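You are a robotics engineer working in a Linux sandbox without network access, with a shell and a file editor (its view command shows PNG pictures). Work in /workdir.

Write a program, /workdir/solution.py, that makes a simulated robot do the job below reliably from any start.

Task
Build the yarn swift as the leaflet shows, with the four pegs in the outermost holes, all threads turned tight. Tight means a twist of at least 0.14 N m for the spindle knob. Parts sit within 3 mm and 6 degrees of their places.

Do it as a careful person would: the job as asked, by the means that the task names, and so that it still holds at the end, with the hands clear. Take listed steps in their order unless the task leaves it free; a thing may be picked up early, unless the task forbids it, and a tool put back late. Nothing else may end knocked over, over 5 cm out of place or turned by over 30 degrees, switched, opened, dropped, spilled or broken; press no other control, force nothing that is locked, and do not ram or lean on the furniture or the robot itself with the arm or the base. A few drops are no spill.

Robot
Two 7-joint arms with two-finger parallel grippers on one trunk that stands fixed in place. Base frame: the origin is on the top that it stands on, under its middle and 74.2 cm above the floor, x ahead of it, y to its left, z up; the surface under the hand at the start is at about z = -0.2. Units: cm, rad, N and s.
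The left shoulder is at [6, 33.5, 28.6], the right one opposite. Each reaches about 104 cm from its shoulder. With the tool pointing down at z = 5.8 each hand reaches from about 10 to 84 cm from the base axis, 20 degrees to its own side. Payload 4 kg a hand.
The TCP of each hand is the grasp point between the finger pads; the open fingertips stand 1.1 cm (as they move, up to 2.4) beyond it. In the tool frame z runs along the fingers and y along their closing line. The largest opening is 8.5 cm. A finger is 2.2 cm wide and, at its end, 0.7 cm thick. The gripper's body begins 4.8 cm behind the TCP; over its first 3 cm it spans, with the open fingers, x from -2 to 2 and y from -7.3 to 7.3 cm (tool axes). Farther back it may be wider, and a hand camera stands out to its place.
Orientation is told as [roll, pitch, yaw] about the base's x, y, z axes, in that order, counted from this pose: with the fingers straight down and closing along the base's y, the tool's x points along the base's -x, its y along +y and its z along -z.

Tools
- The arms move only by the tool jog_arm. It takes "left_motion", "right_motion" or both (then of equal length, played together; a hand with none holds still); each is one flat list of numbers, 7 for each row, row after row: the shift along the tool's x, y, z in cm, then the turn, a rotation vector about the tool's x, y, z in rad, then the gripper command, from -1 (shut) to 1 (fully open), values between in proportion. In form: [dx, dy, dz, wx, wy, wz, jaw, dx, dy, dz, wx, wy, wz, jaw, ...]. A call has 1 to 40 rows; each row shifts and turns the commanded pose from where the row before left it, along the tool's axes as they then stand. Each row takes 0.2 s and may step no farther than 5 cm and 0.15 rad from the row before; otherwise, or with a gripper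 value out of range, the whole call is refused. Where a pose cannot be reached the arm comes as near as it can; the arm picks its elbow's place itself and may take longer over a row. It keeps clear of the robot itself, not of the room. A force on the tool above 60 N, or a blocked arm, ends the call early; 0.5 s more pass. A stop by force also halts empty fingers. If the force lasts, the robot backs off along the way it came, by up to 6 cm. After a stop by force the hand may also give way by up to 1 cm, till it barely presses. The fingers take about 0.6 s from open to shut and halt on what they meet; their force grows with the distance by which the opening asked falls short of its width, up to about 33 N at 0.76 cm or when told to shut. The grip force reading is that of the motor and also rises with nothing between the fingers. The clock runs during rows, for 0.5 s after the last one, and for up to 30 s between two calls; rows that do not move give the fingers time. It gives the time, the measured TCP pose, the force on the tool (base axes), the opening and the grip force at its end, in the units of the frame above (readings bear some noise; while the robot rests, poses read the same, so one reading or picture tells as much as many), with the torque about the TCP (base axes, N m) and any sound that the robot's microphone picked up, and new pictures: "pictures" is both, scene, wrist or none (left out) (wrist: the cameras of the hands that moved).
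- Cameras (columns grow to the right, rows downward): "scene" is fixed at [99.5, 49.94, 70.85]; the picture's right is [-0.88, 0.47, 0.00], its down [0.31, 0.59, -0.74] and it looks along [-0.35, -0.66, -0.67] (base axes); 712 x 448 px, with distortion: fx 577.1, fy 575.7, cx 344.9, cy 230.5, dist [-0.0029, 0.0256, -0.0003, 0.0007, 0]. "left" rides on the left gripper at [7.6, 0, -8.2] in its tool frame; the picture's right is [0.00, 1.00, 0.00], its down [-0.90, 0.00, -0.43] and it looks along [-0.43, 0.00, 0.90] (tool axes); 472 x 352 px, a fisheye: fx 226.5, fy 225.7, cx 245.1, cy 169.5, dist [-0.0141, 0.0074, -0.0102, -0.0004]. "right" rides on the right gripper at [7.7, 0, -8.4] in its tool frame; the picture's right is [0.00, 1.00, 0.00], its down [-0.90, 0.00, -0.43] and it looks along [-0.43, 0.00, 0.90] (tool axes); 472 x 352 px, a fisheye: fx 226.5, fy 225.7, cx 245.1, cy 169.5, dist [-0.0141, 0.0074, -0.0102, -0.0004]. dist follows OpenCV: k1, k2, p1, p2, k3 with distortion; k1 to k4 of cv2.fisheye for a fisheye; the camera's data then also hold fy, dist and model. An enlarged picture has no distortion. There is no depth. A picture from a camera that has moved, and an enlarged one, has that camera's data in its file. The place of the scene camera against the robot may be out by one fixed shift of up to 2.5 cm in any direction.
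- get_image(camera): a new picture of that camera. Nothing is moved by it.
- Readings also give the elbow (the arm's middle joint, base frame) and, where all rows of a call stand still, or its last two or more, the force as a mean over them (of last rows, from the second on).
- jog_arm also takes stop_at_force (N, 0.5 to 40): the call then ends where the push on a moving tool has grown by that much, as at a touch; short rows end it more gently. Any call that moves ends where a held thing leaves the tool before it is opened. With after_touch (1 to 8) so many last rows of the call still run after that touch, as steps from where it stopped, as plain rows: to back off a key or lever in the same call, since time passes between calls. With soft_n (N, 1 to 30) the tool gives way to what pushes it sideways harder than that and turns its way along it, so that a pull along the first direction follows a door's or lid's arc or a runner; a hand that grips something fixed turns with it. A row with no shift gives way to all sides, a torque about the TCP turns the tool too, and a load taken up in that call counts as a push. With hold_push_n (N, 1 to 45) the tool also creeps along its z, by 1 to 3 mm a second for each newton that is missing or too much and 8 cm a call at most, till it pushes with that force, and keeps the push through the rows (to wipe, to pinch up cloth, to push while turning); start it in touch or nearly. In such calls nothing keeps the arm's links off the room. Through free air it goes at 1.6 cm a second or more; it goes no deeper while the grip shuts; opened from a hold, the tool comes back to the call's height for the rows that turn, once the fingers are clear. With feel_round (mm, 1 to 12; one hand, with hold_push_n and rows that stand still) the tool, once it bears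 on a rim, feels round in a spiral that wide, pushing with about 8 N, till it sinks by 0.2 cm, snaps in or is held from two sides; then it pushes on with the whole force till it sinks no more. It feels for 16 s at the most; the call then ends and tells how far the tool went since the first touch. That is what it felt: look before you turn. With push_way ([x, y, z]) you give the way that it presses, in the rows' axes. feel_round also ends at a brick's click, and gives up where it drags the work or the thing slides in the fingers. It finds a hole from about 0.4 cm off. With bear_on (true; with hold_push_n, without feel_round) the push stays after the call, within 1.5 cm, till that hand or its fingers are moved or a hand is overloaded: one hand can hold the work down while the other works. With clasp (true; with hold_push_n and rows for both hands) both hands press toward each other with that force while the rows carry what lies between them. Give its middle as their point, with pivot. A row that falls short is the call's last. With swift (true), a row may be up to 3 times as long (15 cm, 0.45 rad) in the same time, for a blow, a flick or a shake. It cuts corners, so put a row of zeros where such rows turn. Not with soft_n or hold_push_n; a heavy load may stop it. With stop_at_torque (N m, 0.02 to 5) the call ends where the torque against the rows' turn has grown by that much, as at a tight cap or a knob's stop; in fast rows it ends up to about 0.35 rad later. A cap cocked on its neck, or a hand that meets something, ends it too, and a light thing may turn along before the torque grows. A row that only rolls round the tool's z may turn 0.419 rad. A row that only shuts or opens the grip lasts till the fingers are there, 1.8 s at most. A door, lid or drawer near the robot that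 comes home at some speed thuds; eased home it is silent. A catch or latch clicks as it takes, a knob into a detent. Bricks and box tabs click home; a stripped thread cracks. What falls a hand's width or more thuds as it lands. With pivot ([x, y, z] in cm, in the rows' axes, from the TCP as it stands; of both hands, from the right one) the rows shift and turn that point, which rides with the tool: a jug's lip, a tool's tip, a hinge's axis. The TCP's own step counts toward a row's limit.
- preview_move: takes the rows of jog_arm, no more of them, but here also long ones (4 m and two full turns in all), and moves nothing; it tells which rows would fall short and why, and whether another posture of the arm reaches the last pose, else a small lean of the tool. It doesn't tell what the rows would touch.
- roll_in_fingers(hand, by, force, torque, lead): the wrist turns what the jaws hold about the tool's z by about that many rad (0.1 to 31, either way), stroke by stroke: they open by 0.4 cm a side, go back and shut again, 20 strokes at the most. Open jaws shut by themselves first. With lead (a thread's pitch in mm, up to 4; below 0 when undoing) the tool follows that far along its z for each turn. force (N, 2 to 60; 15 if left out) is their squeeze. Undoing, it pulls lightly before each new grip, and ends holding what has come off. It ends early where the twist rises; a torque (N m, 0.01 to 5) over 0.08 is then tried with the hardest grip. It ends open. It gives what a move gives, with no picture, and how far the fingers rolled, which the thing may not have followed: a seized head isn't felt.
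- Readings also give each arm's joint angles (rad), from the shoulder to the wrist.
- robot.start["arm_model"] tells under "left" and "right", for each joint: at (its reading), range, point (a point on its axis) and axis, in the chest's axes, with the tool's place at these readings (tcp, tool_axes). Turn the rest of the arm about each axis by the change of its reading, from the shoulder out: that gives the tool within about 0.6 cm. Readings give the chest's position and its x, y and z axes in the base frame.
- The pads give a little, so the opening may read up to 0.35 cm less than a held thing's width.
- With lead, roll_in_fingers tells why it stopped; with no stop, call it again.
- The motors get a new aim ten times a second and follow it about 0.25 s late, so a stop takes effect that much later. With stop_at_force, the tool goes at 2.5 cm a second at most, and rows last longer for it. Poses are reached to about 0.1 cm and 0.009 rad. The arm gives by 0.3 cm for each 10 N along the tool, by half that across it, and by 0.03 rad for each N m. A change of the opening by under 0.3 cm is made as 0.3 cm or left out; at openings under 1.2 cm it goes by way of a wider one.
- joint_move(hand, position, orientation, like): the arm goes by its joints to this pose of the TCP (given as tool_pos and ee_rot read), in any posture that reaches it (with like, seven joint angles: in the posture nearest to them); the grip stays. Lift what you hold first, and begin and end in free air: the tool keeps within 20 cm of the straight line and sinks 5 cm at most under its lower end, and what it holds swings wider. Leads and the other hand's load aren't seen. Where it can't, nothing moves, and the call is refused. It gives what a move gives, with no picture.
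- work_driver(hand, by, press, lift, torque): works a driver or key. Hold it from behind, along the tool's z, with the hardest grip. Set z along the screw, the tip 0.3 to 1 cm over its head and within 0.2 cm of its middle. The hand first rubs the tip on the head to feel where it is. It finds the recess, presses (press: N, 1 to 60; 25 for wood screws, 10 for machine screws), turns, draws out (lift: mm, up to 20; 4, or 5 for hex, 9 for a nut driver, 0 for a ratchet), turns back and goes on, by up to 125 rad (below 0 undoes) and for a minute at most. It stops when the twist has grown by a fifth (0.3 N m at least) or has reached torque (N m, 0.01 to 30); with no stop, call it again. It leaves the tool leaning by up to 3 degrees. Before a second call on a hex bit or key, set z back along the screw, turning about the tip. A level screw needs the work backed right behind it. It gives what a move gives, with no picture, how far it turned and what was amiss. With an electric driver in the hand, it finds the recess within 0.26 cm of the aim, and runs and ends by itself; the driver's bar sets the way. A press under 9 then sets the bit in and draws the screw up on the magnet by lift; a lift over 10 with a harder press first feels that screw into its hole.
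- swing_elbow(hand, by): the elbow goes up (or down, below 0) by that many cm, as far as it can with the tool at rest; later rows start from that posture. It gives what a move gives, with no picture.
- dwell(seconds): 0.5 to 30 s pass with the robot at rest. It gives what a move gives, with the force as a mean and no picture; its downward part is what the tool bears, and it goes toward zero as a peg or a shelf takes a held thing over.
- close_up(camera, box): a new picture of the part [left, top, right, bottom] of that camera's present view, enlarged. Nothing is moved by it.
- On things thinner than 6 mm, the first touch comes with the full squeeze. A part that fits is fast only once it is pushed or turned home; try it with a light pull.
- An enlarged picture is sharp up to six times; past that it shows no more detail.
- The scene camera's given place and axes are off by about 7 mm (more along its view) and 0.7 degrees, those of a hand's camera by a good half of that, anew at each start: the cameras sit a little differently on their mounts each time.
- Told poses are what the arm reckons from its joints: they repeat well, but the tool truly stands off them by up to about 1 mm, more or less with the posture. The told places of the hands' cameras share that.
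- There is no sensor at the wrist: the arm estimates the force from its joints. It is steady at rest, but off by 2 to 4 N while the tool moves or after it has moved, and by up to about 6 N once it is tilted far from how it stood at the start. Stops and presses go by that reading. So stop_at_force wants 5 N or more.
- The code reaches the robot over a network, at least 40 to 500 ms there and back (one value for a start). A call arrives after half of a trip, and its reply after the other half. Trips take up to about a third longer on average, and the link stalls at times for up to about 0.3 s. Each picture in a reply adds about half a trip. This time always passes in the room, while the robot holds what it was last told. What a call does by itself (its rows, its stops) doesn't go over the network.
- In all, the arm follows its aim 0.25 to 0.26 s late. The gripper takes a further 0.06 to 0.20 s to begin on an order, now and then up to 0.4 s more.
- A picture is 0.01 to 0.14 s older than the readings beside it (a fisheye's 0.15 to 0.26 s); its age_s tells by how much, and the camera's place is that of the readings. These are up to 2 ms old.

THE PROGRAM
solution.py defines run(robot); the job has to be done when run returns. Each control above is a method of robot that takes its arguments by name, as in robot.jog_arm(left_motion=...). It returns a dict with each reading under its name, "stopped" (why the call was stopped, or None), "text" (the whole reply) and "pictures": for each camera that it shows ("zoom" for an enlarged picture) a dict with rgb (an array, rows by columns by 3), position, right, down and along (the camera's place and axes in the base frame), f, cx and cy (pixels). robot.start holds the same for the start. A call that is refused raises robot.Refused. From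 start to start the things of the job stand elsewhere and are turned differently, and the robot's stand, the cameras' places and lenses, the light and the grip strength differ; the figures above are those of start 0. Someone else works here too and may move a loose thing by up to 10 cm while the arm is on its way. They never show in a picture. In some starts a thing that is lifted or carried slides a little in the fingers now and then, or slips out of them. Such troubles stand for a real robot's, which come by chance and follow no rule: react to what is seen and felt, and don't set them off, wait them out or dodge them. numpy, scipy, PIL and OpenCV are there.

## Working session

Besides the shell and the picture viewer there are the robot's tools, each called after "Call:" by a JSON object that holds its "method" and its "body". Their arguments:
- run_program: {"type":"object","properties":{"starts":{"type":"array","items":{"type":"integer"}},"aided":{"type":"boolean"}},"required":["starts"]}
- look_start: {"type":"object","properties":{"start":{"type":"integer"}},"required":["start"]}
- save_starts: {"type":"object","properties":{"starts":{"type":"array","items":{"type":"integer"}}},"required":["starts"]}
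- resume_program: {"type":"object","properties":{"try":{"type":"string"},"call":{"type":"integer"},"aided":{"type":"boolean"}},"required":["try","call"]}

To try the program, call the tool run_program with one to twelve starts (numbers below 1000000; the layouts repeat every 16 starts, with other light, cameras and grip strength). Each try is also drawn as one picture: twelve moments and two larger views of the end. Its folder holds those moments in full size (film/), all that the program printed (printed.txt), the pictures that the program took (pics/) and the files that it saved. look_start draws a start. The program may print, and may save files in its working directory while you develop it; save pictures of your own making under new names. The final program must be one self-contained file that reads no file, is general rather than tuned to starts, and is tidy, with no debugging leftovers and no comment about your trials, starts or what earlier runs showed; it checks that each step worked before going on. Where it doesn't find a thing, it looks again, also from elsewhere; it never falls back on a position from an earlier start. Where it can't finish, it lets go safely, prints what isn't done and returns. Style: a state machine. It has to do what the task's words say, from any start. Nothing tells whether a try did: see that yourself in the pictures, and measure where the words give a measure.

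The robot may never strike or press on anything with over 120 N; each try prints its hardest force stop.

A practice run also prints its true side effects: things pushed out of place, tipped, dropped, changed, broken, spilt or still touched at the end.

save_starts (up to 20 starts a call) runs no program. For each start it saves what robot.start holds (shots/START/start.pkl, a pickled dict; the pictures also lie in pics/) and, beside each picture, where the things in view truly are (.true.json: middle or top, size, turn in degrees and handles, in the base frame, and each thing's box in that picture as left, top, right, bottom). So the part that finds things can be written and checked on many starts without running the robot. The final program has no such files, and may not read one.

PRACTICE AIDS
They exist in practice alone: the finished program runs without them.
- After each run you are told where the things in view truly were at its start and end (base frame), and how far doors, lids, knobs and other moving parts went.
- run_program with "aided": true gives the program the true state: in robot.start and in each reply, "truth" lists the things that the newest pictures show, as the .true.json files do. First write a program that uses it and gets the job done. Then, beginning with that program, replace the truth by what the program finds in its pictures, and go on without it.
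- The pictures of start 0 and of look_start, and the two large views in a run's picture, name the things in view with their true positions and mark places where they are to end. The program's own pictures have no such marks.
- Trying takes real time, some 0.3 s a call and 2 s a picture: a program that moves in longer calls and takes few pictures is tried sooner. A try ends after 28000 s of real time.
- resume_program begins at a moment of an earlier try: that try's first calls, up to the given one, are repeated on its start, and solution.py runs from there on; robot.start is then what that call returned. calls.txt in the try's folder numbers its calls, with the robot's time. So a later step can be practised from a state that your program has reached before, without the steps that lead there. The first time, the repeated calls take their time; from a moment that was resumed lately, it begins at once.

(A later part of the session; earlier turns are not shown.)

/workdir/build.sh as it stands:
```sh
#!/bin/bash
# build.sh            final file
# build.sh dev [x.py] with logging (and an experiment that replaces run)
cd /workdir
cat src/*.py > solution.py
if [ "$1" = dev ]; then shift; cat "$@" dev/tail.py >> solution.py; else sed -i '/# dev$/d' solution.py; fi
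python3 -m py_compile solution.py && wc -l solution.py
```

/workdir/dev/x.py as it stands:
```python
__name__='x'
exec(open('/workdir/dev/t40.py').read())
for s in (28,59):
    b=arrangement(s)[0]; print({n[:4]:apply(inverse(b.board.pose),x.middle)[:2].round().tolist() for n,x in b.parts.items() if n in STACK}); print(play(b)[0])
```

```bash
cd /workdir && cp -r src bak/src_051 && cat src/a_head.py src/g_crew.py src/h_job.py
```

```text
"""Build the yarn swift of the leaflet.

Order: cross foot, spacer bush, dark arm, pale arm, collar, knob, four pegs.

The hand cameras are calibrated on the board's felt. Parts are found in views from
above and measured by fitting their edges, both where they lie and in the fingers.
Lengths are in cm, angles in rad; a pose is a 4 x 4 matrix in the base frame.
"""
from collections import Counter
from contextlib import suppress
from copy import copy
from dataclasses import dataclass
from functools import cached_property, lru_cache
from itertools import combinations, product

import cv2
import numpy as np
from numpy.linalg import inv as inverse
from scipy import fft
from scipy.optimize import least_squares
from scipy.spatial.transform import Rotation


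class Setback(Exception):
    """A step did not work out."""


def note(*words): print(*words, file=open('notes.txt', 'a'))  # dev
# ---------------------------------------------------------------- geometry

X, Y, Z = np.eye(3)


def pose(place=(0, 0, 0), turn=(0, 0, 0)):
    """A pose from a place and a rotation vector or matrix."""
    out = np.eye(4)
    out[:3, :3] = turn if np.ndim(turn) == 2 else cv2.Rodrigues(np.array(turn, float))[0]
    out[:3, 3] = place
    return out


def apply(frame, points):
    return points @ frame[:3, :3].T + frame[:3, 3]


def shifted(frame, by):
    return pose(by) @ frame


def turn_about(point, turn):
    return pose(point, turn) @ pose(-point)


def rotvec(frame):
    return Rotation.from_matrix(frame[:3, :3]).as_rotvec()


def norm(v):
    return np.sqrt(v @ v if v.ndim == 1 else np.einsum("...i,...i", v, v))


def unit(v):
    return v / (norm(v)[..., None] + 1e-12)


def compass(angle):
    return np.stack([np.cos(angle), np.sin(angle), np.zeros_like(angle)], -1)


def bearing(v):
    return np.arctan2(v[1], v[0])


def wrap(angle, period=2 * np.pi):
    return (angle + period / 2) % period - period / 2


def swing(a, b):
    """The shortest rotation vector that takes direction a to direction b."""
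    axis = a[[1, 2, 0]] * b[[2, 0, 1]] - a[[2, 0, 1]] * b[[1, 2, 0]]
    return unit(axis) * np.arctan2(norm(axis), a @ b)


def tilt(frame):
    return np.arccos(np.clip(frame[2, 2], -1, 1))


def at_height(place, z):
    return np.array([place[0], place[1], z], float)


def tool_pose(place, heading, lean=0.0):
    """The camera side faces `heading`; the fingers lean that way from straight down."""
    ahead = compass(heading)
    x = np.cos(lean) * ahead + np.sin(lean) * Z
    z = np.sin(lean) * ahead - np.cos(lean) * Z
    return pose(place, np.column_stack([x, np.cross(z, x), z]))


# ---------------------------------------------------------------- moving and looking about

SURE = 0.3
CALIBRATION_VIEWS = ((-1.9, 0.4, 28, 12), (-1.0, -0.15, 23, 18), (0.0, 0.35, 23, 18),
                     (1.0, -0.15, 23, 18), (1.9, 0.4, 28, 26))


class Crew:
    """Both arms at the bench. One works while the other waits aside."""

    def __init__(self, robot):
        self.arms = Arm(robot, "left"), Arm(robot, "right")
        self.active, self.bench = self.arms[1], None

    def survey(self):
        """Find the board and calibrate the cameras on it. Returns the views taken."""
        views = [arm.first_view for arm in self.arms]
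        for arm in self.arms:
            arm.untangle()
            arm.go(shifted(arm.aim, max(0, 28 - arm.aim[2, 3]) * Z), tool_pose((50, 26 * arm.sign, 33), 0, 0.15))
            views.append(arm.look())
        board, _ = find_board(views, 0.5, 0.4)
        heights = []
        for number, arm in enumerate(self.arms):
            other = self.arms[1 - number]
            other.go(shifted(other.aim, max(0, 28 - other.aim[2, 3]) * Z), other.rest_pose())
            taken, along = [], X * np.sign(board.pose[1, 0]) * arm.sign
            for twist, lean, distance, offset in CALIBRATION_VIEWS:
                tool = arm.viewpoint(apply(board.pose, offset * along), distance, twist * arm.sign, lean)
                arm.go(shifted(tool, max(0, 16 - tool[2, 3]) * Z))
                taken.append(arm.look())
            arm.fix, height = calibrate(taken, board)
            for view in views[number:4:2]:
                view.pose = view.told @ arm.fix
            views += taken
            heights.append(height)
        self.bench = Bench(*find_board(views, np.mean(heights), 0.0))
        return views

    def travel(self, arm, goal):
        """Take a hand and its load to a pose, over whatever is in the way."""
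        if arm is not self.active:
            self.travel(self.active, self.active.rest_pose())
            self.active = arm
        relief, hull = self.bench.relief(), arm.hull()
        step, margin = (2.0, 1.2) if arm.load else (3.0, 2.0)
        path = [arm.aim] + arm.route(arm.aim, [goal], step)
        straight = np.array([tool[2, 3] for tool in path])
        needed = straight + [relief.lift(apply(tool, hull), margin, 0.8 * margin) for tool in path]
        needed = np.maximum(needed, straight.min() if arm.load else straight)
        needed[[0, -1]] = np.maximum(needed, straight)[[0, -1]]
        apart = np.abs(np.subtract.outer(*[np.arange(len(path))] * 2))
        rises = np.max(needed - step * np.maximum(apart - 1, 0), axis=1) - straight
        path = [shifted(tool, rise * Z) for tool, rise in zip(path, rises)]
        if not arm.load and arm.opening < WIDE_OPEN:
            arm.go(path.pop(0))
            arm.opening = WIDE_OPEN
        arm.cruise([*path, goal])

    def vantage(self, point, distance):
        """The arm and pose that suit a look at a point from above. A hand with a load does its own looking."""
        relief, options = self.bench.relief(), []
        hulls = {arm: arm.hull() for arm in ([self.active] if self.active.load else self.arms)}
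        for arm, twist, lean in product(hulls, np.linspace(-2, 2, 9), (0.1, 0.35, 0.6)):
            tool = arm.viewpoint(point, distance, twist, lean)
            ends = [tool @ pose(side * Y) for side in (-5, 5)]
            rise = max(0, *[relief.lift(apply(end, hulls[arm]), 2.0, 1.6) for end in ends])
            tool = shifted(tool, rise * Z)
            slant = norm(unit((tool @ arm.mount)[:3, 3] - point)[:2])
            effort = 0.15 * abs(twist - arm.roll) + 0.6 * (arm is not self.active)
            strain = max(arm.strain(shifted(end, rise * Z)) for end in ends)
            options.append((min(strain, 99) + 5 * slant ** 2 + rise / 5 + effort, arm, tool))
        return min(options, key=lambda option: option[0])[1:]

    def overlook(self, point):
        arm, tool = self.vantage(point, 27)
        self.travel(arm, tool)
        return arm.look()

    def close_ups(self, body):
        """Two enlarged pictures of a body from above."""
        arm, tool = self.vantage(body.middle, 17 + 0.45 * body.shape.half.max())
        views = []
        for side in (-5, 5):
            self.travel(arm, tool @ pose(side * Y))
            views.append(arm.close_up(body.skin, 2.0))
        return views

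    def lookouts(self):
        board = self.bench.board
        return [apply(board.pose, board.shape.half * (x, y * np.sign(board.pose[0, 1]), 0))
                for y in (0.6, -0.4) for x in (-0.7, -0.25, 0.2, 0.65)]

    def candidates(self, name, views):
        """Where the views seem to show a part, anywhere on or near the board."""
        bench, kind = self.bench, kind_of(name)
        found = sightings(kind, bench.kit[kind], views, bench.ground(name, bench.board.place, 52, 28), bench.around(name))
        return [guess for guess in found if guess.support > 0.75 * SURE and not bench.is_rack(name, guess)][:3]

    def inspect(self, name, guess):
        """A part as measured in close-ups of where it is thought to be."""
        kind, reach, others = kind_of(name), guess.shape.half.max() + 5, self.bench.around(name)
        for _ in range(2):
            views = self.close_ups(guess)
            found = [measure(kind, guess, views, others, (0.5,))]
            if name in PEGS and found[0].support < SURE:
                found = [likeliest(measure(kind, body, views, others, (0.5,)) for body in leanings(guess))]
            found += sightings(kind, guess.shape, views, self.bench.ground(name, guess.middle, reach, reach), others, 2)[:2]
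            if name == "knob":
                found = [right_way_round(body, views, guess) for body in found]
            if isinstance(guess.shape, Bar):
                found = [right_side_up(body, views, others) for body in found]
            found = [measure(kind, body, views, others, (0.3, 0.15)) for body in found]
            body = likeliest(cross_checked(body, views, others) for body in found)
            note("inspect", name, guess.middle, round(guess.support, 2), "->", body.middle, round(tilt(body.pose), 2), round(body.support, 2))  # dev
            in_full_view, guess = norm((body.middle - guess.middle)[:2]) < 1.8, body
            if in_full_view or body.support < 0.6 * SURE:
                break
        return body

    def guesses(self, name, views):
        """Where a part may be: where it was last or the views show it, then wherever new looks show it."""
        lookouts, tried = self.lookouts(), []
        for guess in self.candidates(name, views)[:1] if views else [self.bench.parts[name]]:
            yield guess
            lookouts = [guess.middle] + sorted(lookouts, key=lambda point: norm(point - guess.middle))
        views = []
        for lookout in lookouts:
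            views.append(self.overlook(lookout))
            for guess in self.candidates(name, views):
                if all(norm(guess.middle - place) > 2 for place in tried):
                    tried.append(guess.middle)
                    yield guess

    def locate(self, name, views=(), thorough=False):
        """Find a part. Unless one find leaves no doubt, the best of all counts. Returns whether there was any."""
        found = []
        for guess in self.guesses(name, views):
            body = self.inspect(name, guess)
            if self.bench.is_rack(name, body):
                continue
            as_expected = norm(body.middle - guess.middle) < 0.3
            if body.support > (0.8 if as_expected else 1.3) * SURE and not thorough:
                found = [body]
                break
            if body.support > SURE:
                found.append(body)
        if found:
            self.bench.parts[name] = self.bench.settled(likeliest(found))
        return bool(found)

    def motion(self, names, views):
        """These parts of the swift as one body, whose pose is how the views show it to have moved."""
        bench = self.bench
        body, others, axis = bench.joined(names), bench.without(*names), pose(bench.axis)
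        yaws = np.linspace(-0.72, 0.72, 17) if len(names) > 1 else np.linspace(-1.53, 1.53, 35)
        best = likeliest(fit(body.at(turn_about(axis[:3, 3], yaw * Z)), views, (0.6, 0.6, 0), 0.05 * Z, others, axis)
                         for yaw in yaws)
        best = fit(best, views, (0.2, 0.2, 0), 0.02 * Z, others, best.pose @ axis)
        note("swift", names[0], apply(best.pose, axis[:3, 3]), round(np.degrees(rotvec(best.pose)[2]), 1), round(best.support, 2))  # dev
        return best

    def locate_swift(self):
        """Measure where the swift stands, and how its feet and its arms are turned."""
        bench = self.bench
        stand = [name for name in bench.fitted if name not in bench.cross]
        for _ in range(3):
            views, seen = self.close_ups(bench.joined(stand + bench.cross[:2])), False
            for names in filter(None, (bench.cross, stand)):
                found = self.motion([name for name in names if name not in PEGS], views)
                if found.support > (0.55 if seen else 0.85) * SURE:
                    bench.displace(names, turn_about(bench.axis, rotvec(found.pose)))
                if found.support > 0.85 * SURE:
                    bench.displace(bench.fitted, pose(apply(found.pose, bench.axis) - bench.axis))
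                    seen = True
            if seen:
                return
            topmost = (["base"] + bench.cross[:2])[-1]
            before = bench.parts[topmost]
            if not self.locate(topmost):
                break
            shift, bench.parts[topmost] = bench.parts[topmost].place - before.place, before
            bench.displace(bench.fitted, pose(at_height(shift, 0)))
        raise Setback("the swift can't be made out")


# ---------------------------------------------------------------- the job

MOST_TRIES = 14
SNUG, TIGHT = 0.12, 0.22
WRIST_RANGE = 2.3


def way_out(tool):
    """The most upward direction in which the fingers can leave a part."""
    return unit(Z - tool[2, 1] * tool[:3, 1])


class Job:
    """The state machine. Each state does one step, checks it and returns the next state.

    `name` is the part in work and `goal` the pose that it is to end in. `drift` is the motion
    from there to where the hand's camera sees that pose.
    """

    def __init__(self, robot):
        self.robot, self.crew, self.tries = robot, Crew(robot), Counter()
        self.name, self.views = "board", []
        self.bench = self.plan = self.goal = self.drift = None

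    def run(self):
        state = self.survey
        while state and self.tries[self.name] < MOST_TRIES:
            try:
                self.robot.tag = f"{state.__name__} {self.name}"; note("==", len(self.robot.log), self.robot.tag); _S[len(self.robot.log)] = self.robot.tag, snapshot(self)  # dev
                state = state()
            except (Setback, self.robot.Refused) as trouble:
                print(f"{self.name}: {trouble}")
                note("SETBACK", trouble)  # dev
                self.tries[self.name] += 1
                state = self.recover
        if state:
            self.give_up()

    # ---- states

    def survey(self):
        self.views = self.crew.survey()
        self.bench = self.crew.bench
        for peg, place in zip(PEGS, self.bench.rack_places()):
            self.bench.parts[peg] = Body(self.bench.kit["peg"], place)
        return self.take_stock

    def take_stock(self):
        self.views += [self.crew.overlook(point) for point in self.crew.lookouts()[:3]]
        for self.name in ("pale arm", "dark arm", "base", "cross foot", "collar", "bush", "knob"):
            if self.name not in self.bench.parts and not self.crew.locate(self.name, self.views):
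                raise Setback("it is nowhere in sight")
        self.views = []
        return self.choose

    def choose(self):
        """Find the next part of the leaflet, or one that lies in its way."""
        self.crew.locate_swift()
        if not self.left_to_do():
            return self.review
        due = self.left_to_do()[0]
        self.name = next((name for name in self.bench.in_the_way(due) if self.tries[name] < MOST_TRIES / 3), due)
        found = self.crew.locate(self.name, thorough=self.tries[self.name] % 5 == 4)
        return self.devise if found else self.uncover
< truncated lines 350-442 >
        free.go(free.aim @ back, free.rest_pose())
        self.tries[self.name] += 1
        if taken:
            self.plan.final = self.name == self.left_to_do()[0]
            return self.replan
        self.goal = self.plan.pick @ giver.load.pose
        return self.lay_down

    def lay_down(self):
        arm = self.arm
        self.crew.travel(arm, self.over(2.0))
        arm.load = self.load_in([arm.close_up(self.held.middle, 8.0)])
        arm.go(self.over(2.0))
        arm.move(self.over(0.0), step=0.25, stop_at_force=6)
        self.let_go()
        self.tries[self.name] += 1
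        return self.choose

    def align(self):
        """Measure the held part and its seat in the same pictures, taken from either side."""
        arm, views, since_slide = self.arm, [], 0
        near_side = np.copysign(SIDESTEP, (inverse(self.over(0.0)) @ arm.aim)[1, 3])
        for side in (near_side, -near_side):
            self.crew.travel(arm, self.over(self.clearance() + 1.1) @ pose(side * Y))
            self.feel_load()
            views.append(arm.close_up([self.mouth(), self.held.place, apply(self.held.pose, arm.load.shape.top * Z)], 3.0))
            seen = self.load_in(views[-1:])
            if norm(seen.place - arm.load.place) > 0.5:
                arm.load, since_slide = seen, len(views) - 1
        arm.load, self.drift = self.load_in(views[since_slide:]), self.drift_in(views)
        if arm.strain(self.over(self.clearance())) == np.inf:
            raise Setback("it has slid too far in the fingers")
        return self.enter

    def enter(self):
        """Start the part on the spindle or in its hole, and see that nothing was pushed aside by that."""
        arm, before = self.arm, self.arm.load
        touch = self.clearance() - before.shape.half[2] * (isinstance(before.shape, Bar) and before.shape.notch < 0)
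        arm.go(self.over(self.clearance() + 1.0), step=2.0)
        arm.go(self.over(touch + 0.5), step=1.0)
        arm.move(self.over(touch - 0.9), step=0.15, stop_at_force=6)
        self.feel_load()
        depth = touch - self.height()
        note("enter depth", round(depth, 2), (arm.tool - self.over(0))[:2, 3], arm.force)  # dev
        if self.name == "knob":
            return self.screw_on if depth > 0.2 else self.lift_off
        views = [arm.close_up([self.mouth(), self.held.middle], 4.0)]
        seen = self.load_in(views)
        depth -= norm(seen.place - before.place)
        if self.name in PEGS:
            host = self.bench.host(self.name, self.goal).at(self.drift)
            depth += (fit(host, views, (0.1, 0.1, 0.6), 0, self.bench.without(*ARMS)).place - host.place)[2]
        note("net depth", round(depth, 2))  # dev
        if depth > 0.45:
            return self.lower
        arm.load = seen
        return self.lift_off

    def lower(self):
        for _ in range(2):
            self.arm.move(self.over(0.0 if self.name in PEGS else -0.15), step=0.25, stop_at_force=7)
            self.feel_load()
            note("lower", (self.arm.tool - self.over(0))[:3, 3], self.arm.force)  # dev
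            if self.height() < 0.6:
                self.let_go()
                return self.check
        return self.lift_off

    def lift_off(self):
        """The part didn't go on: take it off for another try."""
        self.arm.go(shifted(self.arm.aim, (self.clearance() + 1.2 - self.height()) * Z), step=0.8)
        if self.tries[self.name] % 3 == 2:
            raise Setback("it doesn't go on in this grip")
        self.tries[self.name] += 1
        return self.align

    def screw_on(self):
        """Turn the knob down stroke by stroke, until it has twice stood up to a twist."""
        arm, axis, torque = self.arm, self.mouth(), 0.0
        place, wound_up = at_height(axis, self.over(0.0)[2, 3]), bearing(axis - arm.shoulder) + WRIST_RANGE
        self.bench.parts["knob"], arm.load = arm.load.at(self.goal), None
        for _ in range(40):
            snug = torque > SNUG
            if not snug:
                arm.screw(axis, arm.twist(arm.aim) + WRIST_RANGE, 0.135, stop_at_torque=0.19)
            arm.screw(axis, 0.13, 0.04)
            # The torque reading has an offset, which shows once the fingers are open.
            torque = arm.steady_torque()
            note("stroke", round(arm.twist(arm.aim), 2), round(arm.roll, 2), arm.tool[:3, 3] - place, arm.gap)  # dev
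            arm.move(opening=self.plan.opening)
            torque -= arm.steady_torque()
            note("torque", round(torque, 2))  # dev
            if snug and torque > TIGHT:
                self.crew.locate_swift()
                self.goal = self.bench.parts["knob"].pose = self.bench.seats("knob")[0]
                return self.check
            # While the wrist has room the pads go back into the same flutes, else it winds back.
            room = arm.twist(arm.aim) + WRIST_RANGE + 0.7 * (torque > SNUG)
            grip = tool_pose(place, split(arm.aim)[0] if room > 0.3 else wound_up)
            # Bearing down has left the commanded pose too low, so that is set right at a height.
            arm.move(shifted(arm.aim, 1.2 * Z), shifted(grip, 1.2 * Z), rest=1)
            arm.aim = arm.tool
            arm.go(grip)
            arm.move(opening=0)
            if arm.gap < grip_width(self.bench.kit["knob"]) - 0.6:
                raise Setback("it is no longer on the spindle")
        raise Setback("it doesn't get tight")

    def check(self):
        """See that the part sits in its place."""
        bench, name, body = self.bench, self.name, self.bench.parts[self.name]
        views = self.crew.close_ups(body)
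        seen = seat = body.at(self.host_in(views).pose @ self.goal)
        for doubt in (0.7, 0.15):
            seen = fit(seen, views, (0.05, 0.05, doubt), 0.03 * doubt * Z, bench.without(name))
        note("check", seen.middle - seat.middle, round(colour_match(kind_of(name), seen, views), 2), round(seen.support, 2))  # dev
        if seen.support * colour_match(kind_of(name), seen, views) < 0.7 * SURE:
            raise Setback("it isn't in its place")
        if not seat.place[2] - 0.5 < seen.place[2] < max(seat.place[2], body.place[2]) + 0.3:
            bench.parts[name] = seen
            raise Setback("it doesn't sit right")
        bench.fitted.append(name)
        return self.choose

    def recover(self):
        """Take stock of the hand after a setback."""
        arm = self.arm
        if arm.load and self.holding():
            return self.replan
        if arm.load:
            over_seat = self.plan.final and norm((self.held.pose - self.goal)[:2, 3]) < 0.6
            if not over_seat:
                self.goal = shifted(self.held.pose, (self.bench.board.place[2] - self.held.skin[:, 2].min()) * Z)
            self.let_go()
            return self.check if over_seat and self.name != "knob" else self.choose
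        if arm.opening == 0:
            arm.move(opening=self.plan.opening)
        arm.untangle()
        return self.survey if not self.bench else self.take_stock if self.views else self.choose

    def replan(self):
        """Find a new way for a part that is still held: to its place or, for a new grip, aside."""
        arm, bench, name = self.arm, self.bench, self.name
        self.crew.locate_swift()
        persist = self.plan.final and self.tries[name] % 3 > 0
        for final in (True,) * persist + (False,) + (True,) * self.plan.final:
            for goal in bench.seats(name) if final else bench.lay_bys(name):
                ends = [goal @ turn for turn in symmetries(name, arm.load.shape)]
                _, best, opening = best_stance(arm, [shifted(end, 0.25 * Z) for end in ends], inverse(arm.load.pose),
                                               bench.relief(), self.width, leeway(final))
                if best is not None:
                    self.goal, self.drift, self.plan.final, self.plan.opening = ends[best], pose(), final, opening
                    return self.align if final else self.lay_down
        return self.set_down

    def set_down(self):
        """Put the part on whatever is under it."""
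        self.arm.move(shifted(self.arm.aim, -20 * Z), step=0.5, stop_at_force=6)
        self.goal = self.held.pose
        self.let_go()
        return self.choose

    def review(self):
        """See that the cross stands as in the leaflet, and that all pegs are still in it."""
        bench = self.bench
        self.name, self.plan = "cross", plan_turn(self.crew.arms, bench, bench.turn_home())
        if self.plan and self.tries[self.name] < 2:
            return self.turn_cross
        for name in PEGS:
            seat = bench.parts[name]
            seen = measure("peg", seat, self.crew.close_ups(seat), bench.around(name), (0.5, 0.15))
            if seen.support < 0.7 * SURE or norm(seen.middle - seat.middle) > 1.5:
                bench.fitted.remove(name)
                raise Setback(f"{name} has come out")
        return self.finish

    def finish(self):
        self.crew.travel(self.arm, self.arm.rest_pose())
        print("The swift is built.")
        return None

    def give_up(self):
        """Say what is left, put down what is held and take the hand away."""
        arm, troubles = self.arm, suppress(Setback, self.robot.Refused)
        print("Not done: " + ", ".join(self.left_to_do() or ["the last check"]))
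        with troubles:
            if arm.load and self.holding():
                self.plan.final = False
                self.replan()()
        with troubles:
            if arm.load and self.holding():
                self.set_down()
            arm.move(opening=max(arm.opening, arm.gap + 1.5))
            arm.move(shifted(arm.aim, max(0, 26 - arm.aim[2, 3]) * Z))

    # ---- what the states share

    @property
    def arm(self):
        return self.crew.active

    @property
    def held(self):
        """The held part in the base frame."""
        return self.arm.load.at(self.arm.tool @ self.arm.load.pose)

    @property
    def width(self):
        """The held part's width between the pads."""
        return grip_width(self.arm.load.shape, self.arm.load.pose[1, :3])

    def left_to_do(self):
        return [name for name in (*STACK, *PEGS) if not self.bench or name not in self.bench.fitted]

    def hover(self):
        """Bring the open hand over the plan's first pose."""
        plan = self.plan
        hand = np.vstack([*hand_skin(WIDE_OPEN), *hand_skin(plan.opening)])
        rise = self.bench.relief().lift(apply(plan.pick, hand), 2.0, 1.6)
        self.crew.travel(plan.arm, shifted(plan.pick, rise * way_out(plan.pick)))

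    def descend(self):
        arm, pick, up = self.arm, self.plan.pick, way_out(self.plan.pick)
        arm.go(shifted(pick, (arm.aim - pick)[:3, 3] @ up * up), opening=self.plan.opening)
        arm.move(pick, step=0.5, rest=3, stop_at_force=10)
        if norm((arm.tool - pick)[:3, 3]) > 0.4:
            raise Setback("the fingers didn't get down to it")

    def over(self, height):
        """The tool's pose with the held part that high over its goal."""
        return shifted(self.drift @ self.goal @ inverse(self.arm.load.pose), height * Z)

    def height(self):
        return (self.arm.tool - self.over(0.0))[2, 3]

    def mouth(self):
        """Where the part has to go on or in: the spindle's tip, or the top of a peg's hole."""
        tip = apply(self.bench.parts["base"].pose, self.bench.kit["spindle"].top * Z)
        return apply(self.drift, self.goal[:3, 3] if self.name in PEGS else tip)

    def clearance(self):
        """How high over its goal the held part is clear of that."""
        return self.mouth()[2] - self.arm.load.at(self.drift @ self.goal).skin[:, 2].min()

    def holding(self):
        return -0.45 < self.arm.gap - self.width < 0.9

    def feel_load(self):
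        if not self.holding():
            raise Setback("it isn't in the fingers")

    def let_go(self):
        self.arm.move(opening=max(self.plan.opening, self.arm.gap + 0.7, 2 * self.arm.load.shape.half[1] + 0.5))
        self.bench.parts[self.name], self.arm.load = self.arm.load.at(self.goal), None

    def load_in(self, views):
        """The held part as the views show it. It can slide along the pads and turn between them."""
        before, views = self.arm.load, [view.in_hand() for view in views]
        down = unit(0.05 * Z - self.arm.tool[2, :3] * (1, 0, 1))
        fingers, pinch = finger_bodies(self.width + 0.06), pose(1.5 * Z, swing(Z, down))

        def settle(start, sideways, downward):
            load = fit(start, views, (sideways, 0.1, downward), (0.01, downward / 4, 0.01), fingers, pinch)
            return fit(load, views, (0.15, 0.1, 0.15), (0.01, 0.04, 0.01), fingers, pinch)

        found = [settle(before, *doubts) for doubts in ((0.15, 0.15), (0.02, 0.6), (0.6, 0.6))]
        if likeliest(found).support < SURE:
            found += [settle(before.at(pinch @ pose((x, 0, z), turn * Y) @ inverse(pinch) @ before.pose), 0.4, 0.4)
                      for x, z, turn in product((-1, 0, 1), (0, 1), (-0.4, -0.2, 0, 0.2, 0.4))]
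        load = max(found, key=lambda body: body.support / (1 + 0.3 * min(norm(body.middle - before.middle), 1)))
        note("load", load.place - before.place, rotvec(load.pose @ inverse(before.pose)), round(load.support, 2))  # dev
        return load if load.support > 0.7 * SURE else before

    def host_in(self, views):
        """What the part goes onto, as one body whose pose is how the views show it to have moved."""
        host, about = self.bench.host(self.name, self.goal), pose(self.mouth())
        others = [body for body in self.bench.without() if body not in host.shape.bodies]
        for doubt in (0.5, 0.15):
            host = fit(host, views, (doubt, doubt, 0.2), doubt / 15 * Z, others, host.pose @ about)
        note("host", apply(host.pose, about[:3, 3]) - about[:3, 3], rotvec(host.pose), round(host.support, 2))  # dev
        if host.support < 0.7 * SURE:
            raise Setback("its seat isn't where it was")
        return host

    def drift_in(self, views):
        """How far the views show the goal to be from where it was thought to be."""
        bench, host = self.bench, self.host_in(views)
        if self.name in PEGS:
            return host.pose
        spindle = Body(bench.kit["spindle"], host.pose @ bench.parts["base"].pose)
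        axis = fit(spindle, views, 0.06, 0, [host]).place
        note("tip", axis - spindle.place)  # dev
        drift = shifted(host.pose, axis - spindle.place)
        if self.name != "pale arm":
            return drift
        dark = fit(bench.joined(["dark arm"]).at(drift), views, 0.15, 0.03 * Z, about=pose(axis))
        note("dark", rotvec(dark.pose @ inverse(drift)), round(dark.support, 2))  # dev
        if dark.support < 0.8 * SURE:
            raise Setback("the dark arm has turned")
        return turn_about(axis, rotvec(dark.pose @ inverse(drift))) @ drift


def run(robot):
    Job(robot).run()
```

```bash
cd /workdir && ./build.sh dev; export OMP_NUM_THREADS=1 OPENBLAS_NUM_THREADS=1; (python3 dev/mock.py 0 > /tmp/m0.txt 2>&1 &) ; python3 dev/mock.py 13 > /tmp/m13.txt 2>&1; sleep 20; grep -v touch /tmp/m0.txt | tail -4; grep -v touch /tmp/m13.txt | tail -4
```

```text
2107 solution.py
Not done: dark arm, pale arm, collar, knob, peg 1, peg 2, peg 3, peg 4
  MOCK 472 laid dark arm -0.1 3.1
real 144 cpu 144 calls 342 from 980
13 t 475 off: {'dark arm': 20.62, 'pale arm': 27.79, 'collar': 19.45, 'knob': 32.23, 'peg 1': 36.55, 'peg 2': 37.21, 'peg 3': 32.84, 'peg 4': 29.27}
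```

```bash
cd /workdir && sleep 30; grep -v touch /tmp/m0.txt | tail -6; echo ------; cat /tmp/m13.txt | cut -c1-200 | tail -70
```

```text
------
  MOCK 1 WRIST STOP left
  MOCK 11 joint move roll 0.06830267584461458
  MOCK 140 touch cross foot board
  MOCK 186 touch bush cross foot
  MOCK 227 touch collar board
  MOCK 228 laid collar 0.1 0.0
  MOCK 272 laid dark arm 19.8 1.6
  MOCK 292 touch dark arm base
dark arm: it doesn't go on in this grip
dark arm: it doesn't go on in this grip
dark arm: it doesn't go on in this grip
dark arm: it doesn't go on in this grip
Not done: dark arm, pale arm, collar, knob, peg 1, peg 2, peg 3, peg 4
  MOCK 471 touch dark arm board
  MOCK 472 laid dark arm -0.1 3.1
real 144 cpu 144 calls 342 from 980
13 t 475 off: {'dark arm': 20.62, 'pale arm': 27.79, 'collar': 19.45, 'knob': 32.23, 'peg 1': 36.55, 'peg 2': 37.21, 'peg 3': 32.84, 'peg 4': 29.27}
```

```bash
cd /workdir && cat dev/mock.py
```

```text
"""Crude local stand-in for the robot: python3 dev/mock.py LAYOUT [slip chance] [seed]; runs /workdir/solution.py in /tmp/mock"""
exec(open('/workdir/dev/common.py').read())
import os,runpy
COL={'base':(205,130,100),'cross foot':(205,135,105),'bush':(120,95,85),'dark arm':(120,95,82),'pale arm':(245,220,160),'collar':(240,240,238),'knob':(225,205,120),'peg':(160,95,55),'board':(215,180,110)}
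def boxq(lo,hi):
    out=[]
    for ax in range(3):
        u,v=(ax+1)%3,(ax+2)%3
        U=np.linspace(lo[u],hi[u],int((hi[u]-lo[u])/1.3)+2); W=np.linspace(lo[v],hi[v],int((hi[v]-lo[v])/1.3)+2)
        for side,c in((-1,lo[ax]),(1,hi[ax])):
            for i in range(len(U)-1):
                for j in range(len(W)-1):
                    q=np.zeros((4,3)); q[:,ax]=c; q[:,u]=U[[i,i+1,i+1,i]]; q[:,v]=W[[j,j,j+1,j+1]]; out.append((q[::side],1,0))
    return out
@lru_cache(None)
def mesh(sh):
    out=[]; A=compass(np.linspace(0,2*np.pi,33))
    if isinstance(sh,Turned):
        for a,b in sh.walls():
            if a[0]==b[0]==0: continue
            P=np.linspace(a,b,int(norm(b-a)/1.)+2)
            for p,q in zip(P,P[1:]): out+=[(np.array([p[0]*A[i]+p[1]*Z,p[0]*A[i+1]+p[1]*Z,q[0]*A[i+1]+q[1]*Z,q[0]*A[i]+q[1]*Z]),.3 if q[1]<p[1] else 1,0) for i in range(32)]
    elif isinstance(sh,Bar):
        x,y,z=sh.half; out=boxq((-x,-y,0),(-sh.lap,y,2*z))+boxq((sh.lap,-y,0),(x,y,2*z))+[(q,.85 if sh.notch>0 else 1,0) for q,_,_ in boxq((-sh.lap,-y,z*(sh.notch<0)),(sh.lap,y,z+z*(sh.notch<0)))]
        for p,r in sh.holes:
            c=p*X+Z*(z if not p and sh.notch>0 else 2*z); out+=[(np.array([c,c+r*A[i],c+r*A[i+2],c+r*A[i+4]]),.2,.9) for i in range(0,32,4)]
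    else: out=boxq(sh.middle-sh.half,sh.middle+sh.half)
    return [np.array(c) for c in zip(*out)]
class Mock:
    class Refused(Exception): pass
    def __init__(s,st,slip,seed):
        s.rng=np.random.default_rng(seed); s.slip=slip
        s.start=pickle.load(open(f'/workdir/shots/{st}/start.pkl','rb')); s.T=truth(st); s.B,s.s=tboard(s.T); s.K=kit(s.s)
        s.b=b=Bench(Body(s.K['board'],s.B),s.s); s.P=b.parts
        for t in s.T:
            if t['name'] in NAMES and 'peg' not in t['name']:
                n=NAMES[t['name']]; body=tbody(t,b.kit)
                if t['tilt']>5: body=body.at(pose(t['centre'],pose(turn=s.B[:3,0]*np.radians(t['tilt']))[:3,:3]@(body.pose[:3,:3] if 'foot' in n else s.B[:3,:3]))@pose(-body.shape.middle))
                else: body=body.at(pose(at_height(t['centre'],s.B[2,3]),Z*np.radians(t['yaw'])))
                s.P[n]=body
        for n,f in zip(PEGS,b.rack_places()): s.P[n]=Body(b.kit['peg'],f)
        s.A={h:Arm(s,h) for h in('left','right')}; s.held={}; s.t=0; s.turned=0; s.cam={h:dict(s.start['pictures'][h]) for h in s.A}
        n=s.rng.normal(size=(500,1000)); s.tex=1+.25*blur(n,2)+.4*blur(n,8)
        s.start=dict(s.start,pictures={h:s.pic(h) for h in s.A},truth=s.T); s.last=None; s.mz=0
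    def pic(s,h,box=None):
        a=s.A[h]; C=a.tool@a.mount; p=dict(s.cam[h]); H,W=352,472
        if box:
            d=(np.array([box[0]+box[2],box[1]+box[3]])/2-(p['cx'],p['cy']))/p['f']; C=C@pose(turn=(-d[1],d[0],0)); H=W
            f=236/np.tan((box[2]-box[0])/2/p['f']); p=dict(f=f,cx=236,cy=236)
        p.update(position=C[:3,3],right=C[:3,0],down=C[:3,1],along=C[:3,2],rgb=np.zeros((H,W,3),np.uint8))
        if not box: p['dist']=[0,0,0,0]
        v=View(p,np.eye(4),a.tool,a.gap); d=(np.dstack(np.meshgrid(np.arange(W),np.arange(H)))-v.centre)/v.focal
        r=norm(d)+1e-9; ray=np.dstack([d,np.ones((H,W)) if box else r/np.tan(r)]); L=inverse(s.B)@C; ray=ray@L[:3,:3].T
        hit=L[:3,3]+ray*(L[2,3]/np.maximum(-ray[...,2],1e-3))[...,None]; e=(np.abs(hit[...,:2])-s.s*np.array([41,16.5])).max(-1)
        im=cv2.remap(s.tex,(hit[...,:2]*10+(500,250)).clip(-9,2000).astype(np.float32),None,1)[...,None]*np.array([95,115,130.])
        im[e>-.4]=COL['board']; im[e>0]=(150,125,90); im=u8(im); Q=[]
        for n,b in list(s.P.items())+[('board',s.b.board.solids()[1])]:
            for so in b.solids():
                q,k,bias=mesh(so.shape); q=apply(so.pose,q); N=unit(np.cross(q[:,2]-q[:,0],q[:,3]-q[:,1])); to=C[:3,3]-q.mean(1)
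                ok=(np.sum(N*to,1)>0)&(unit(-to)@C[:3,2]>.45); col=np.array((190,190,195) if so.shape is s.b.kit['spindle'] else COL[kind_of(n)])*(k*(.62+.38*N[:,2]+.08*N[:,0]))[:,None]
                Q+=zip((bias-norm(to))[ok],(v.project(q[ok])[0]*16).astype(np.int32),col[ok].tolist())
        for so in finger_bodies(a.gap+.05):
            q=apply(a.tool@so.pose,mesh.__wrapped__(so.shape)[0]); to=C[:3,3]-q.mean(1); ok=unit(-to)@C[:3,2]>.3
            Q+=zip(-norm(to)[ok],(v.project(q[ok])[0]*16).astype(np.int32),[(40,40,40)]*len(q))
        for _,q,c in sorted(Q,key=lambda x:x[0]): cv2.fillConvexPoly(im,q,c,cv2.LINE_8,4)
        p['rgb']=u8(blur(im,.8)+s.rng.normal(size=im.shape)*2); return p
    def reply(s,stopped=None):
        r={'stopped':stopped,'text':stopped or '','time_s':s.t,'pictures':{}}
        for h,a in s.A.items():
            r.update({h+'_tool_pos':a.tool[:3,3].copy(),h+'_ee_rot':Rotation.from_matrix(a.tool[:3,:3]@np.diag([-1,1,-1])).as_euler('xyz'),h+'_finger_gap':a.gap,h+'_force':np.zeros(3),h+'_moment':s.mz*Z,h+'_elbow':a.highest_elbow(a.tool),h+'_joint angles':[0,.5,0,0,0,0,-a.sign*a.roll]})
        return r
    def joint_move(s,hand,position,orientation,like):
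        a=s.A[hand]; a.tool=pose(position,Rotation.from_euler('xyz',orientation).as_matrix()@np.diag([-1,1,-1])); a.roll=a.twist(a.tool); s.say('joint move roll',a.roll); return s.reply()
    def get_image(s,camera): return {'pictures':{camera:s.pic(camera)}}
    def close_up(s,camera,box):
        assert 0<=box[0]<box[2]<=472 and 0<=box[1]<box[3]<=352
        return {'pictures':{'zoom':s.pic(camera,box)}}
    def dwell(s,seconds): assert .5<=seconds<=30; s.t+=seconds; return s.reply()
    def say(s,*w):
        if w!=s.last: print('  MOCK',round(s.t),*w)
        s.last=w
    def release(s,h):
        n,_=s.held.pop(h); b=s.P[n]; s.mz=0
        if n in STACK and norm((b.place-s.P['base'].place)[:2])<.25:
            seat=s.b.seats(n)[0]; s.P[n]=b.at(pose(seat[:3,3]+Z*(n=='knob')*.9*(1-s.turned/44),b.pose[:3,:3] if n=='dark arm' else seat[:3,:3])); return
        if n in PEGS and tilt(b.pose)<.1 and any(norm(b.place-f[:3,3])<1.3 for f in s.b.seats(n)+s.b.rack_places()):
            s.P[n]=b.at(min(s.b.seats(n)+s.b.rack_places(),key=lambda f:norm(b.place-f[:3,3]))); return
        fall=b.skin[:,2].min()-s.B[2,3]; roll=round(tilt(b.pose)/(np.pi/2))*np.pi/2; yaw=bearing(b.pose[:3,2])+np.pi/2 if roll else bearing(b.pose[:3,0])
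        if n in PEGS and not roll or fall>2 and n in('bush','knob'): roll=np.pi/2*(1 if n in PEGS else s.rng.integers(3)); yaw=s.rng.uniform(0,7)
        r=resting(b.shape,(pose(turn=yaw*Z)@pose(turn=roll*X))[:3,:3])
        for k in range(999):
            s.P[n]=r.at(shifted(r.pose,at_height(b.middle+s.rng.normal(size=3)*k*.1,s.B[2,3])))
            if s.b.relief(n).lift(s.P[n].skin,2. if fall>1 else .2,0)<.1: break
        s.say('laid',n,round(fall,1),round(roll,1))
    def jog_arm(s,stop_at_force=None,stop_at_torque=None,hold_push_n=None,**kw):
        h='left' if 'left_motion' in kw else 'right'; a=s.A[h]; rows=np.reshape(kw[h+'_motion'],(-1,7)); s.t+=.7
        assert 1<=len(rows)<=40 and norm(rows[:,:3]).max()<=5 and abs(rows[:,6]).max()<=1
        assert all(norm(r[3:6])<=(.15 if r[3] or r[4] else .419) for r in rows)
        for r in rows:
            s.t+=.2; old=a.tool; a.tool=a.tool@pose(r[:3],r[3:6]); a.roll+=wrap(a.twist(a.tool)-a.roll); want=(r[6]+1)*4.25
            if abs(a.roll)>2.9: s.say('WRIST STOP',h)
            if norm(apply(a.tool,-31*Z)-a.shoulder)>73.5: s.say('OUT OF REACH',h)
            if h in s.held and want>a.gap: s.release(h)
            if h not in s.held:
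                for n,b in s.P.items():
                    if n!='base' and want<grip_width(b.shape)<=a.gap and b.distance(apply(a.tool,np.array([[0,.5,1.8],[-.7,.5,2.2],[.7,.5,2.2]]))).min()<.1: s.held[h]=n,inverse(a.tool)@b.pose; want=grip_width(b.shape)
                a.gap=want
            n=s.held.get(h,[None])[0]; hand=apply(a.tool,np.vstack(hand_skin(round(a.gap,1)))); hit=None
            if n: s.P[n]=s.P[n].at(a.tool@s.held[h][1])
            on=n=='knob' and norm((s.P[n].place-s.P['base'].place)[:2])<.25
            for m,b in list(s.P.items())+[('board',s.b.board)]:
                if m!=n and distance_to([b],hand,.1).min()<(-.7 if m in PEGS else -.1): hit='hand',m
                if n and m!=n and not(n in PEGS and m=='board' and tilt(s.P[n].pose)<.1) and min(distance_to([b],s.P[n].skin,.1).min(),distance_to([s.P[n]],b.skin,.1).min())<-.13: hit=n,m
            if on and s.P[n].place[2]<s.B[2,3]+8*s.s+.9*(1-s.turned/44)-.15: hit=n,'thread'
            if on and abs(r[5])>.005 and hold_push_n:
                s.turned+=r[5]; a.tool=shifted(a.tool,Z*(s.B[2,3]+8*s.s+.9*max(0,1-s.turned/44)-s.P[n].place[2]))
                if s.turned>44:
                    s.turned=44; s.mz=.45
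                    if stop_at_torque: return s.reply('torque')
            if hit and stop_at_force and r[:3]@a.tool[2,:3]<0:
                a.tool=old
                if n: s.P[n]=s.P[n].at(a.tool@s.held[h][1])
                s.say('touch',*hit); return s.reply('force')
            if hit: s.say('COLLISION',*hit)
            if n and not on and norm(r[:3])>.5 and s.rng.random()<s.slip: s.say('SLIP',n); s.release(h); a.gap=0.; return s.reply('the held thing left the tool')
        return s.reply()
if __name__=='__main__':
    a=sys.argv[1:]+['0','0']; m=Mock(int(a[0]),float(a[1]),int(a[2])); d=f'/tmp/mock{a[0]}'; os.makedirs(d,exist_ok=True); os.chdir(d); open('notes.txt','w')
    runpy.run_path('/workdir/solution.py')['run'](m)
    print(a[0],'t',round(m.t),'off:',{n:round(float(e),2) for n in list(STACK)+list(PEGS) for e in [min(norm(m.P[n].place-f[:3,3]) for f in m.b.seats(n))] if e>.2})
```

```bash
cd /workdir && ps aux | grep mock | head; cat /tmp/m0.txt | tail; grep -n "==" /tmp/mock13/notes.txt | head -60; echo; tail -20 /tmp/mock0/notes.txt
```

```text
agent    16260  0.0  0.0   4320  2688 ?        S    01:06   0:00 grep mock
1:== 0 survey board
6:== 29 take_stock board
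29:== 63 choose knob
35:== 71 devise cross foot
37:== 71 reach cross foot
39:== 74 grip cross foot
40:== 78 align cross foot
46:== 82 enter cross foot
50:== 86 lower cross foot
52:== 88 check cross foot
55:== 93 choose cross foot
58:== 101 devise bush
60:== 101 reach bush
62:== 104 grip bush
63:== 108 align bush
69:== 113 enter bush
73:== 117 lower bush
75:== 119 check bush
78:== 124 choose bush
81:== 132 devise collar
83:== 132 reach collar
85:== 137 grip collar
86:== 141 lay_down collar
88:== 146 choose collar
94:== 155 devise dark arm
96:== 155 reach dark arm
98:== 158 grip dark arm
99:== 162 hand_over dark arm
102:== 171 replan dark arm
104:== 175 align dark arm
110:== 179 enter dark arm
114:== 183 lower dark arm
117:== 185 lift_off dark arm
118:== 186 align dark arm
124:== 190 enter dark arm
128:== 194 lower dark arm
131:== 196 lift_off dark arm
133:== 197 recover dark arm
134:== 197 replan dark arm
136:== 201 align dark arm
142:== 205 enter dark arm
146:== 209 lower dark arm
149:== 211 lift_off dark arm
150:== 212 align dark arm
156:== 216 enter dark arm
160:== 220 lower dark arm
163:== 222 lift_off dark arm
164:== 223 align dark arm
170:== 227 enter dark arm
174:== 231 lower dark arm
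177:== 233 lift_off dark arm
179:== 234 recover dark arm
180:== 234 replan dark arm
182:== 238 align dark arm
188:== 242 enter dark arm
192:== 246 lower dark arm
195:== 248 lift_off dark arm
196:== 249 align dark arm
202:== 253 enter dark arm
206:== 257 lower dark arm

notch []
inspect dark arm [ 69.803 -21.315   1.417] 0.58 -> [ 69.906 -20.882   1.161] 1.38 0.36
notch []
notch []
notch [0.01 0.01 0.01 0.01]
inspect dark arm [53.078 39.924  1.501] 0.55 -> [34.809 29.534  1.375] 1.28 0.15
== 251 devise dark arm
== 251 drag dark arm
drag [ 0.     0.    -0.923] [0. 0. 0.] [-1.698  1.057  0.   ]
dragged [-1.698  1.057 -0.923] [0. 0. 0.]
== 258 choose dark arm
swift base [56.912  2.503  0.703] -0.0 0.51
notch []
notch []
notch []
inspect dark arm [ 70.033 -19.846   1.145] 0.37 -> [ 69.887 -20.96    1.129] 1.44 0.35
notch []
notch []
notch []
inspect dark arm [ 69.79  -21.285   1.373] 0.26 -> [ 69.901 -20.885   1.155] 1.38 0.36
```

```bash
cd /workdir && sed -n 60,165p src/h_job.py
```

```text
            return self.review
        due = self.left_to_do()[0]
        self.name = next((name for name in self.bench.in_the_way(due) if self.tries[name] < MOST_TRIES / 3), due)
        found = self.crew.locate(self.name, thorough=self.tries[self.name] % 5 == 4)
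        return self.devise if found else self.uncover

    def uncover(self):
        """A part that can't be seen may lie under the cross."""
        self.tries[self.name] += 1
        self.plan = cheapest(plan_turn(self.crew.arms, self.bench, angle) for angle in (0.5, -0.5))
        if not self.plan:
            raise Setback("it is nowhere in sight")
        return self.turn_cross

    def devise(self):
        """Plan the part's move. The cross is kept as in the leaflet, unless it hinders that."""
        arms, bench, due = self.crew.arms, self.bench, self.name == self.left_to_do()[0]
        for angle in (bench.turn_home(), 0, 0.4, -0.4, 0.8, -0.8):
            turn = plan_turn(arms, bench, angle)
            move = (turn or angle == 0) and plan_for(arms, bench.with_cross_turned(angle), self.name, due)
            if move:
                self.plan = turn or move
                note("plan", self.name, round(angle, 2), self.plan.arm.side, self.plan.final, round(self.plan.cost, 1), self.plan.pick[:3, 3], self.plan.put[:3, 3])  # dev
                return self.turn_cross if turn else self.reach
        self.plan = plan_drag(arms, bench, self.name)
        if not self.plan:
            raise Setback("it can't be gripped where it is")
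        return self.drag

    def turn_cross(self):
        plan, axis = self.plan, self.bench.axis
        arm, turn = plan.arm, rotvec(plan.put @ inverse(plan.pick))
        self.hover()
        self.descend()
        arm.move(opening=0)
        arm.go(*[turn_about(axis, share * turn) @ plan.pick for share in np.linspace(0, 1, 20)], stop_at_force=10)
        arm.move(opening=plan.opening)
        self.bench.displace(self.bench.cross, turn_about(axis, turn))
        self.tries[self.name] += 1
        return self.choose

    def drag(self):
        arm, way = self.plan.arm, (self.plan.put - self.plan.pick)[:3, 3]
        self.hover()
        self.descend()
        if arm.move(shifted(arm.aim, -1.2 * Z), step=0.1, stop_at_force=5):
            note("drag", (arm.tool - self.plan.pick)[:3, 3], arm.force, way)  # dev
            arm.move(shifted(arm.aim, way), step=0.2, rest=1, hold_push_n=6)
        note("dragged", (arm.tool - self.plan.pick)[:3, 3], arm.force)  # dev
        arm.go(shifted(arm.aim, 2 * Z), step=0.4)
        self.tries[self.name] += 1
        return self.choose

    def reach(self):
        """Bring the open hand over the part, and see that it still lies there."""
        plan, body = self.plan, self.bench.parts[self.name]
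        self.hover()
        turn = 0.3 / body.shape.half.max() * (isinstance(body.shape, Bar) or tilt(body.pose) > 0.2)
        seen = fit(body, [self.arm.look()], (0.4, 0.4, 0), turn * Z, self.bench.without(self.name), pose(body.middle))
        note("reach", seen.middle - body.middle, round(seen.support, 2))  # dev
        if seen.support < 0.8 * SURE or norm(seen.middle - body.middle) > 0.5:
            raise Setback("it is no longer where it was")
        plan.pick = seen.pose @ inverse(body.pose) @ plan.pick
        self.bench.parts[self.name] = seen
        return self.grip

    def grip(self):
        arm, plan, body = self.arm, self.plan, self.bench.parts[self.name]
        self.descend()
        arm.move(opening=0)
        arm.load = self.bench.parts.pop(self.name).at(inverse(plan.pick) @ body.pose)
        self.goal, self.drift = plan.put @ arm.load.pose, pose()
        self.feel_load()
        off_goal = at_height((body.pose - self.goal)[:3, 3], 0)
        if self.name == "knob" and plan.final and norm(off_goal) < 0.5:
            self.drift = pose(off_goal)
            return self.screw_on
        arm.go(shifted(arm.aim, (0.6 - body.shape.bottom) * way_out(plan.pick)), step=0.5)
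        self.feel_load()
        return self.align if plan.final else self.hand_over if overturned(body) else self.lay_down

    def hand_over(self):
        """Pass an overturned bar to the other hand, which then has it the right way up."""
        giver, taker = sorted(self.crew.arms, key=lambda arm: arm is not self.arm)
        self.crew.travel(giver, self.plan.put)
        self.feel_load()
        giver.load = self.load_in([giver.close_up(apply(giver.tool, 5 * X), 8.0)])
        shape, back = giver.load.shape, pose(-8 * Z)
        held = max((self.held.pose @ turn for turn in symmetries(self.name, shape)), key=lambda frame: frame[0, 0])
        grip = held @ second_grip(shape)
        if not (taker.move(grip @ back, rest=1) or taker.move(grip, step=0.5, rest=2, stop_at_force=10)):
            taker.move(opening=0)
        note("taken", taker.gap, (taker.tool - grip)[:3, 3], giver.joints, taker.joints, giver.force, taker.force)  # dev
        taken = abs(taker.gap - grip_width(shape)) < 0.45
        if taken:
            giver.load, taker.load, self.crew.active = None, Body(shape, inverse(second_grip(shape))), taker
        free = giver if taken else taker
        free.move(opening=WIDE_OPEN)
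        free.go(free.aim @ back, free.rest_pose())
        self.tries[self.name] += 1
        if taken:
            self.plan.final = self.name == self.left_to_do()[0]
            return self.replan
        self.goal = self.plan.pick @ giver.load.pose
        return self.lay_down
```

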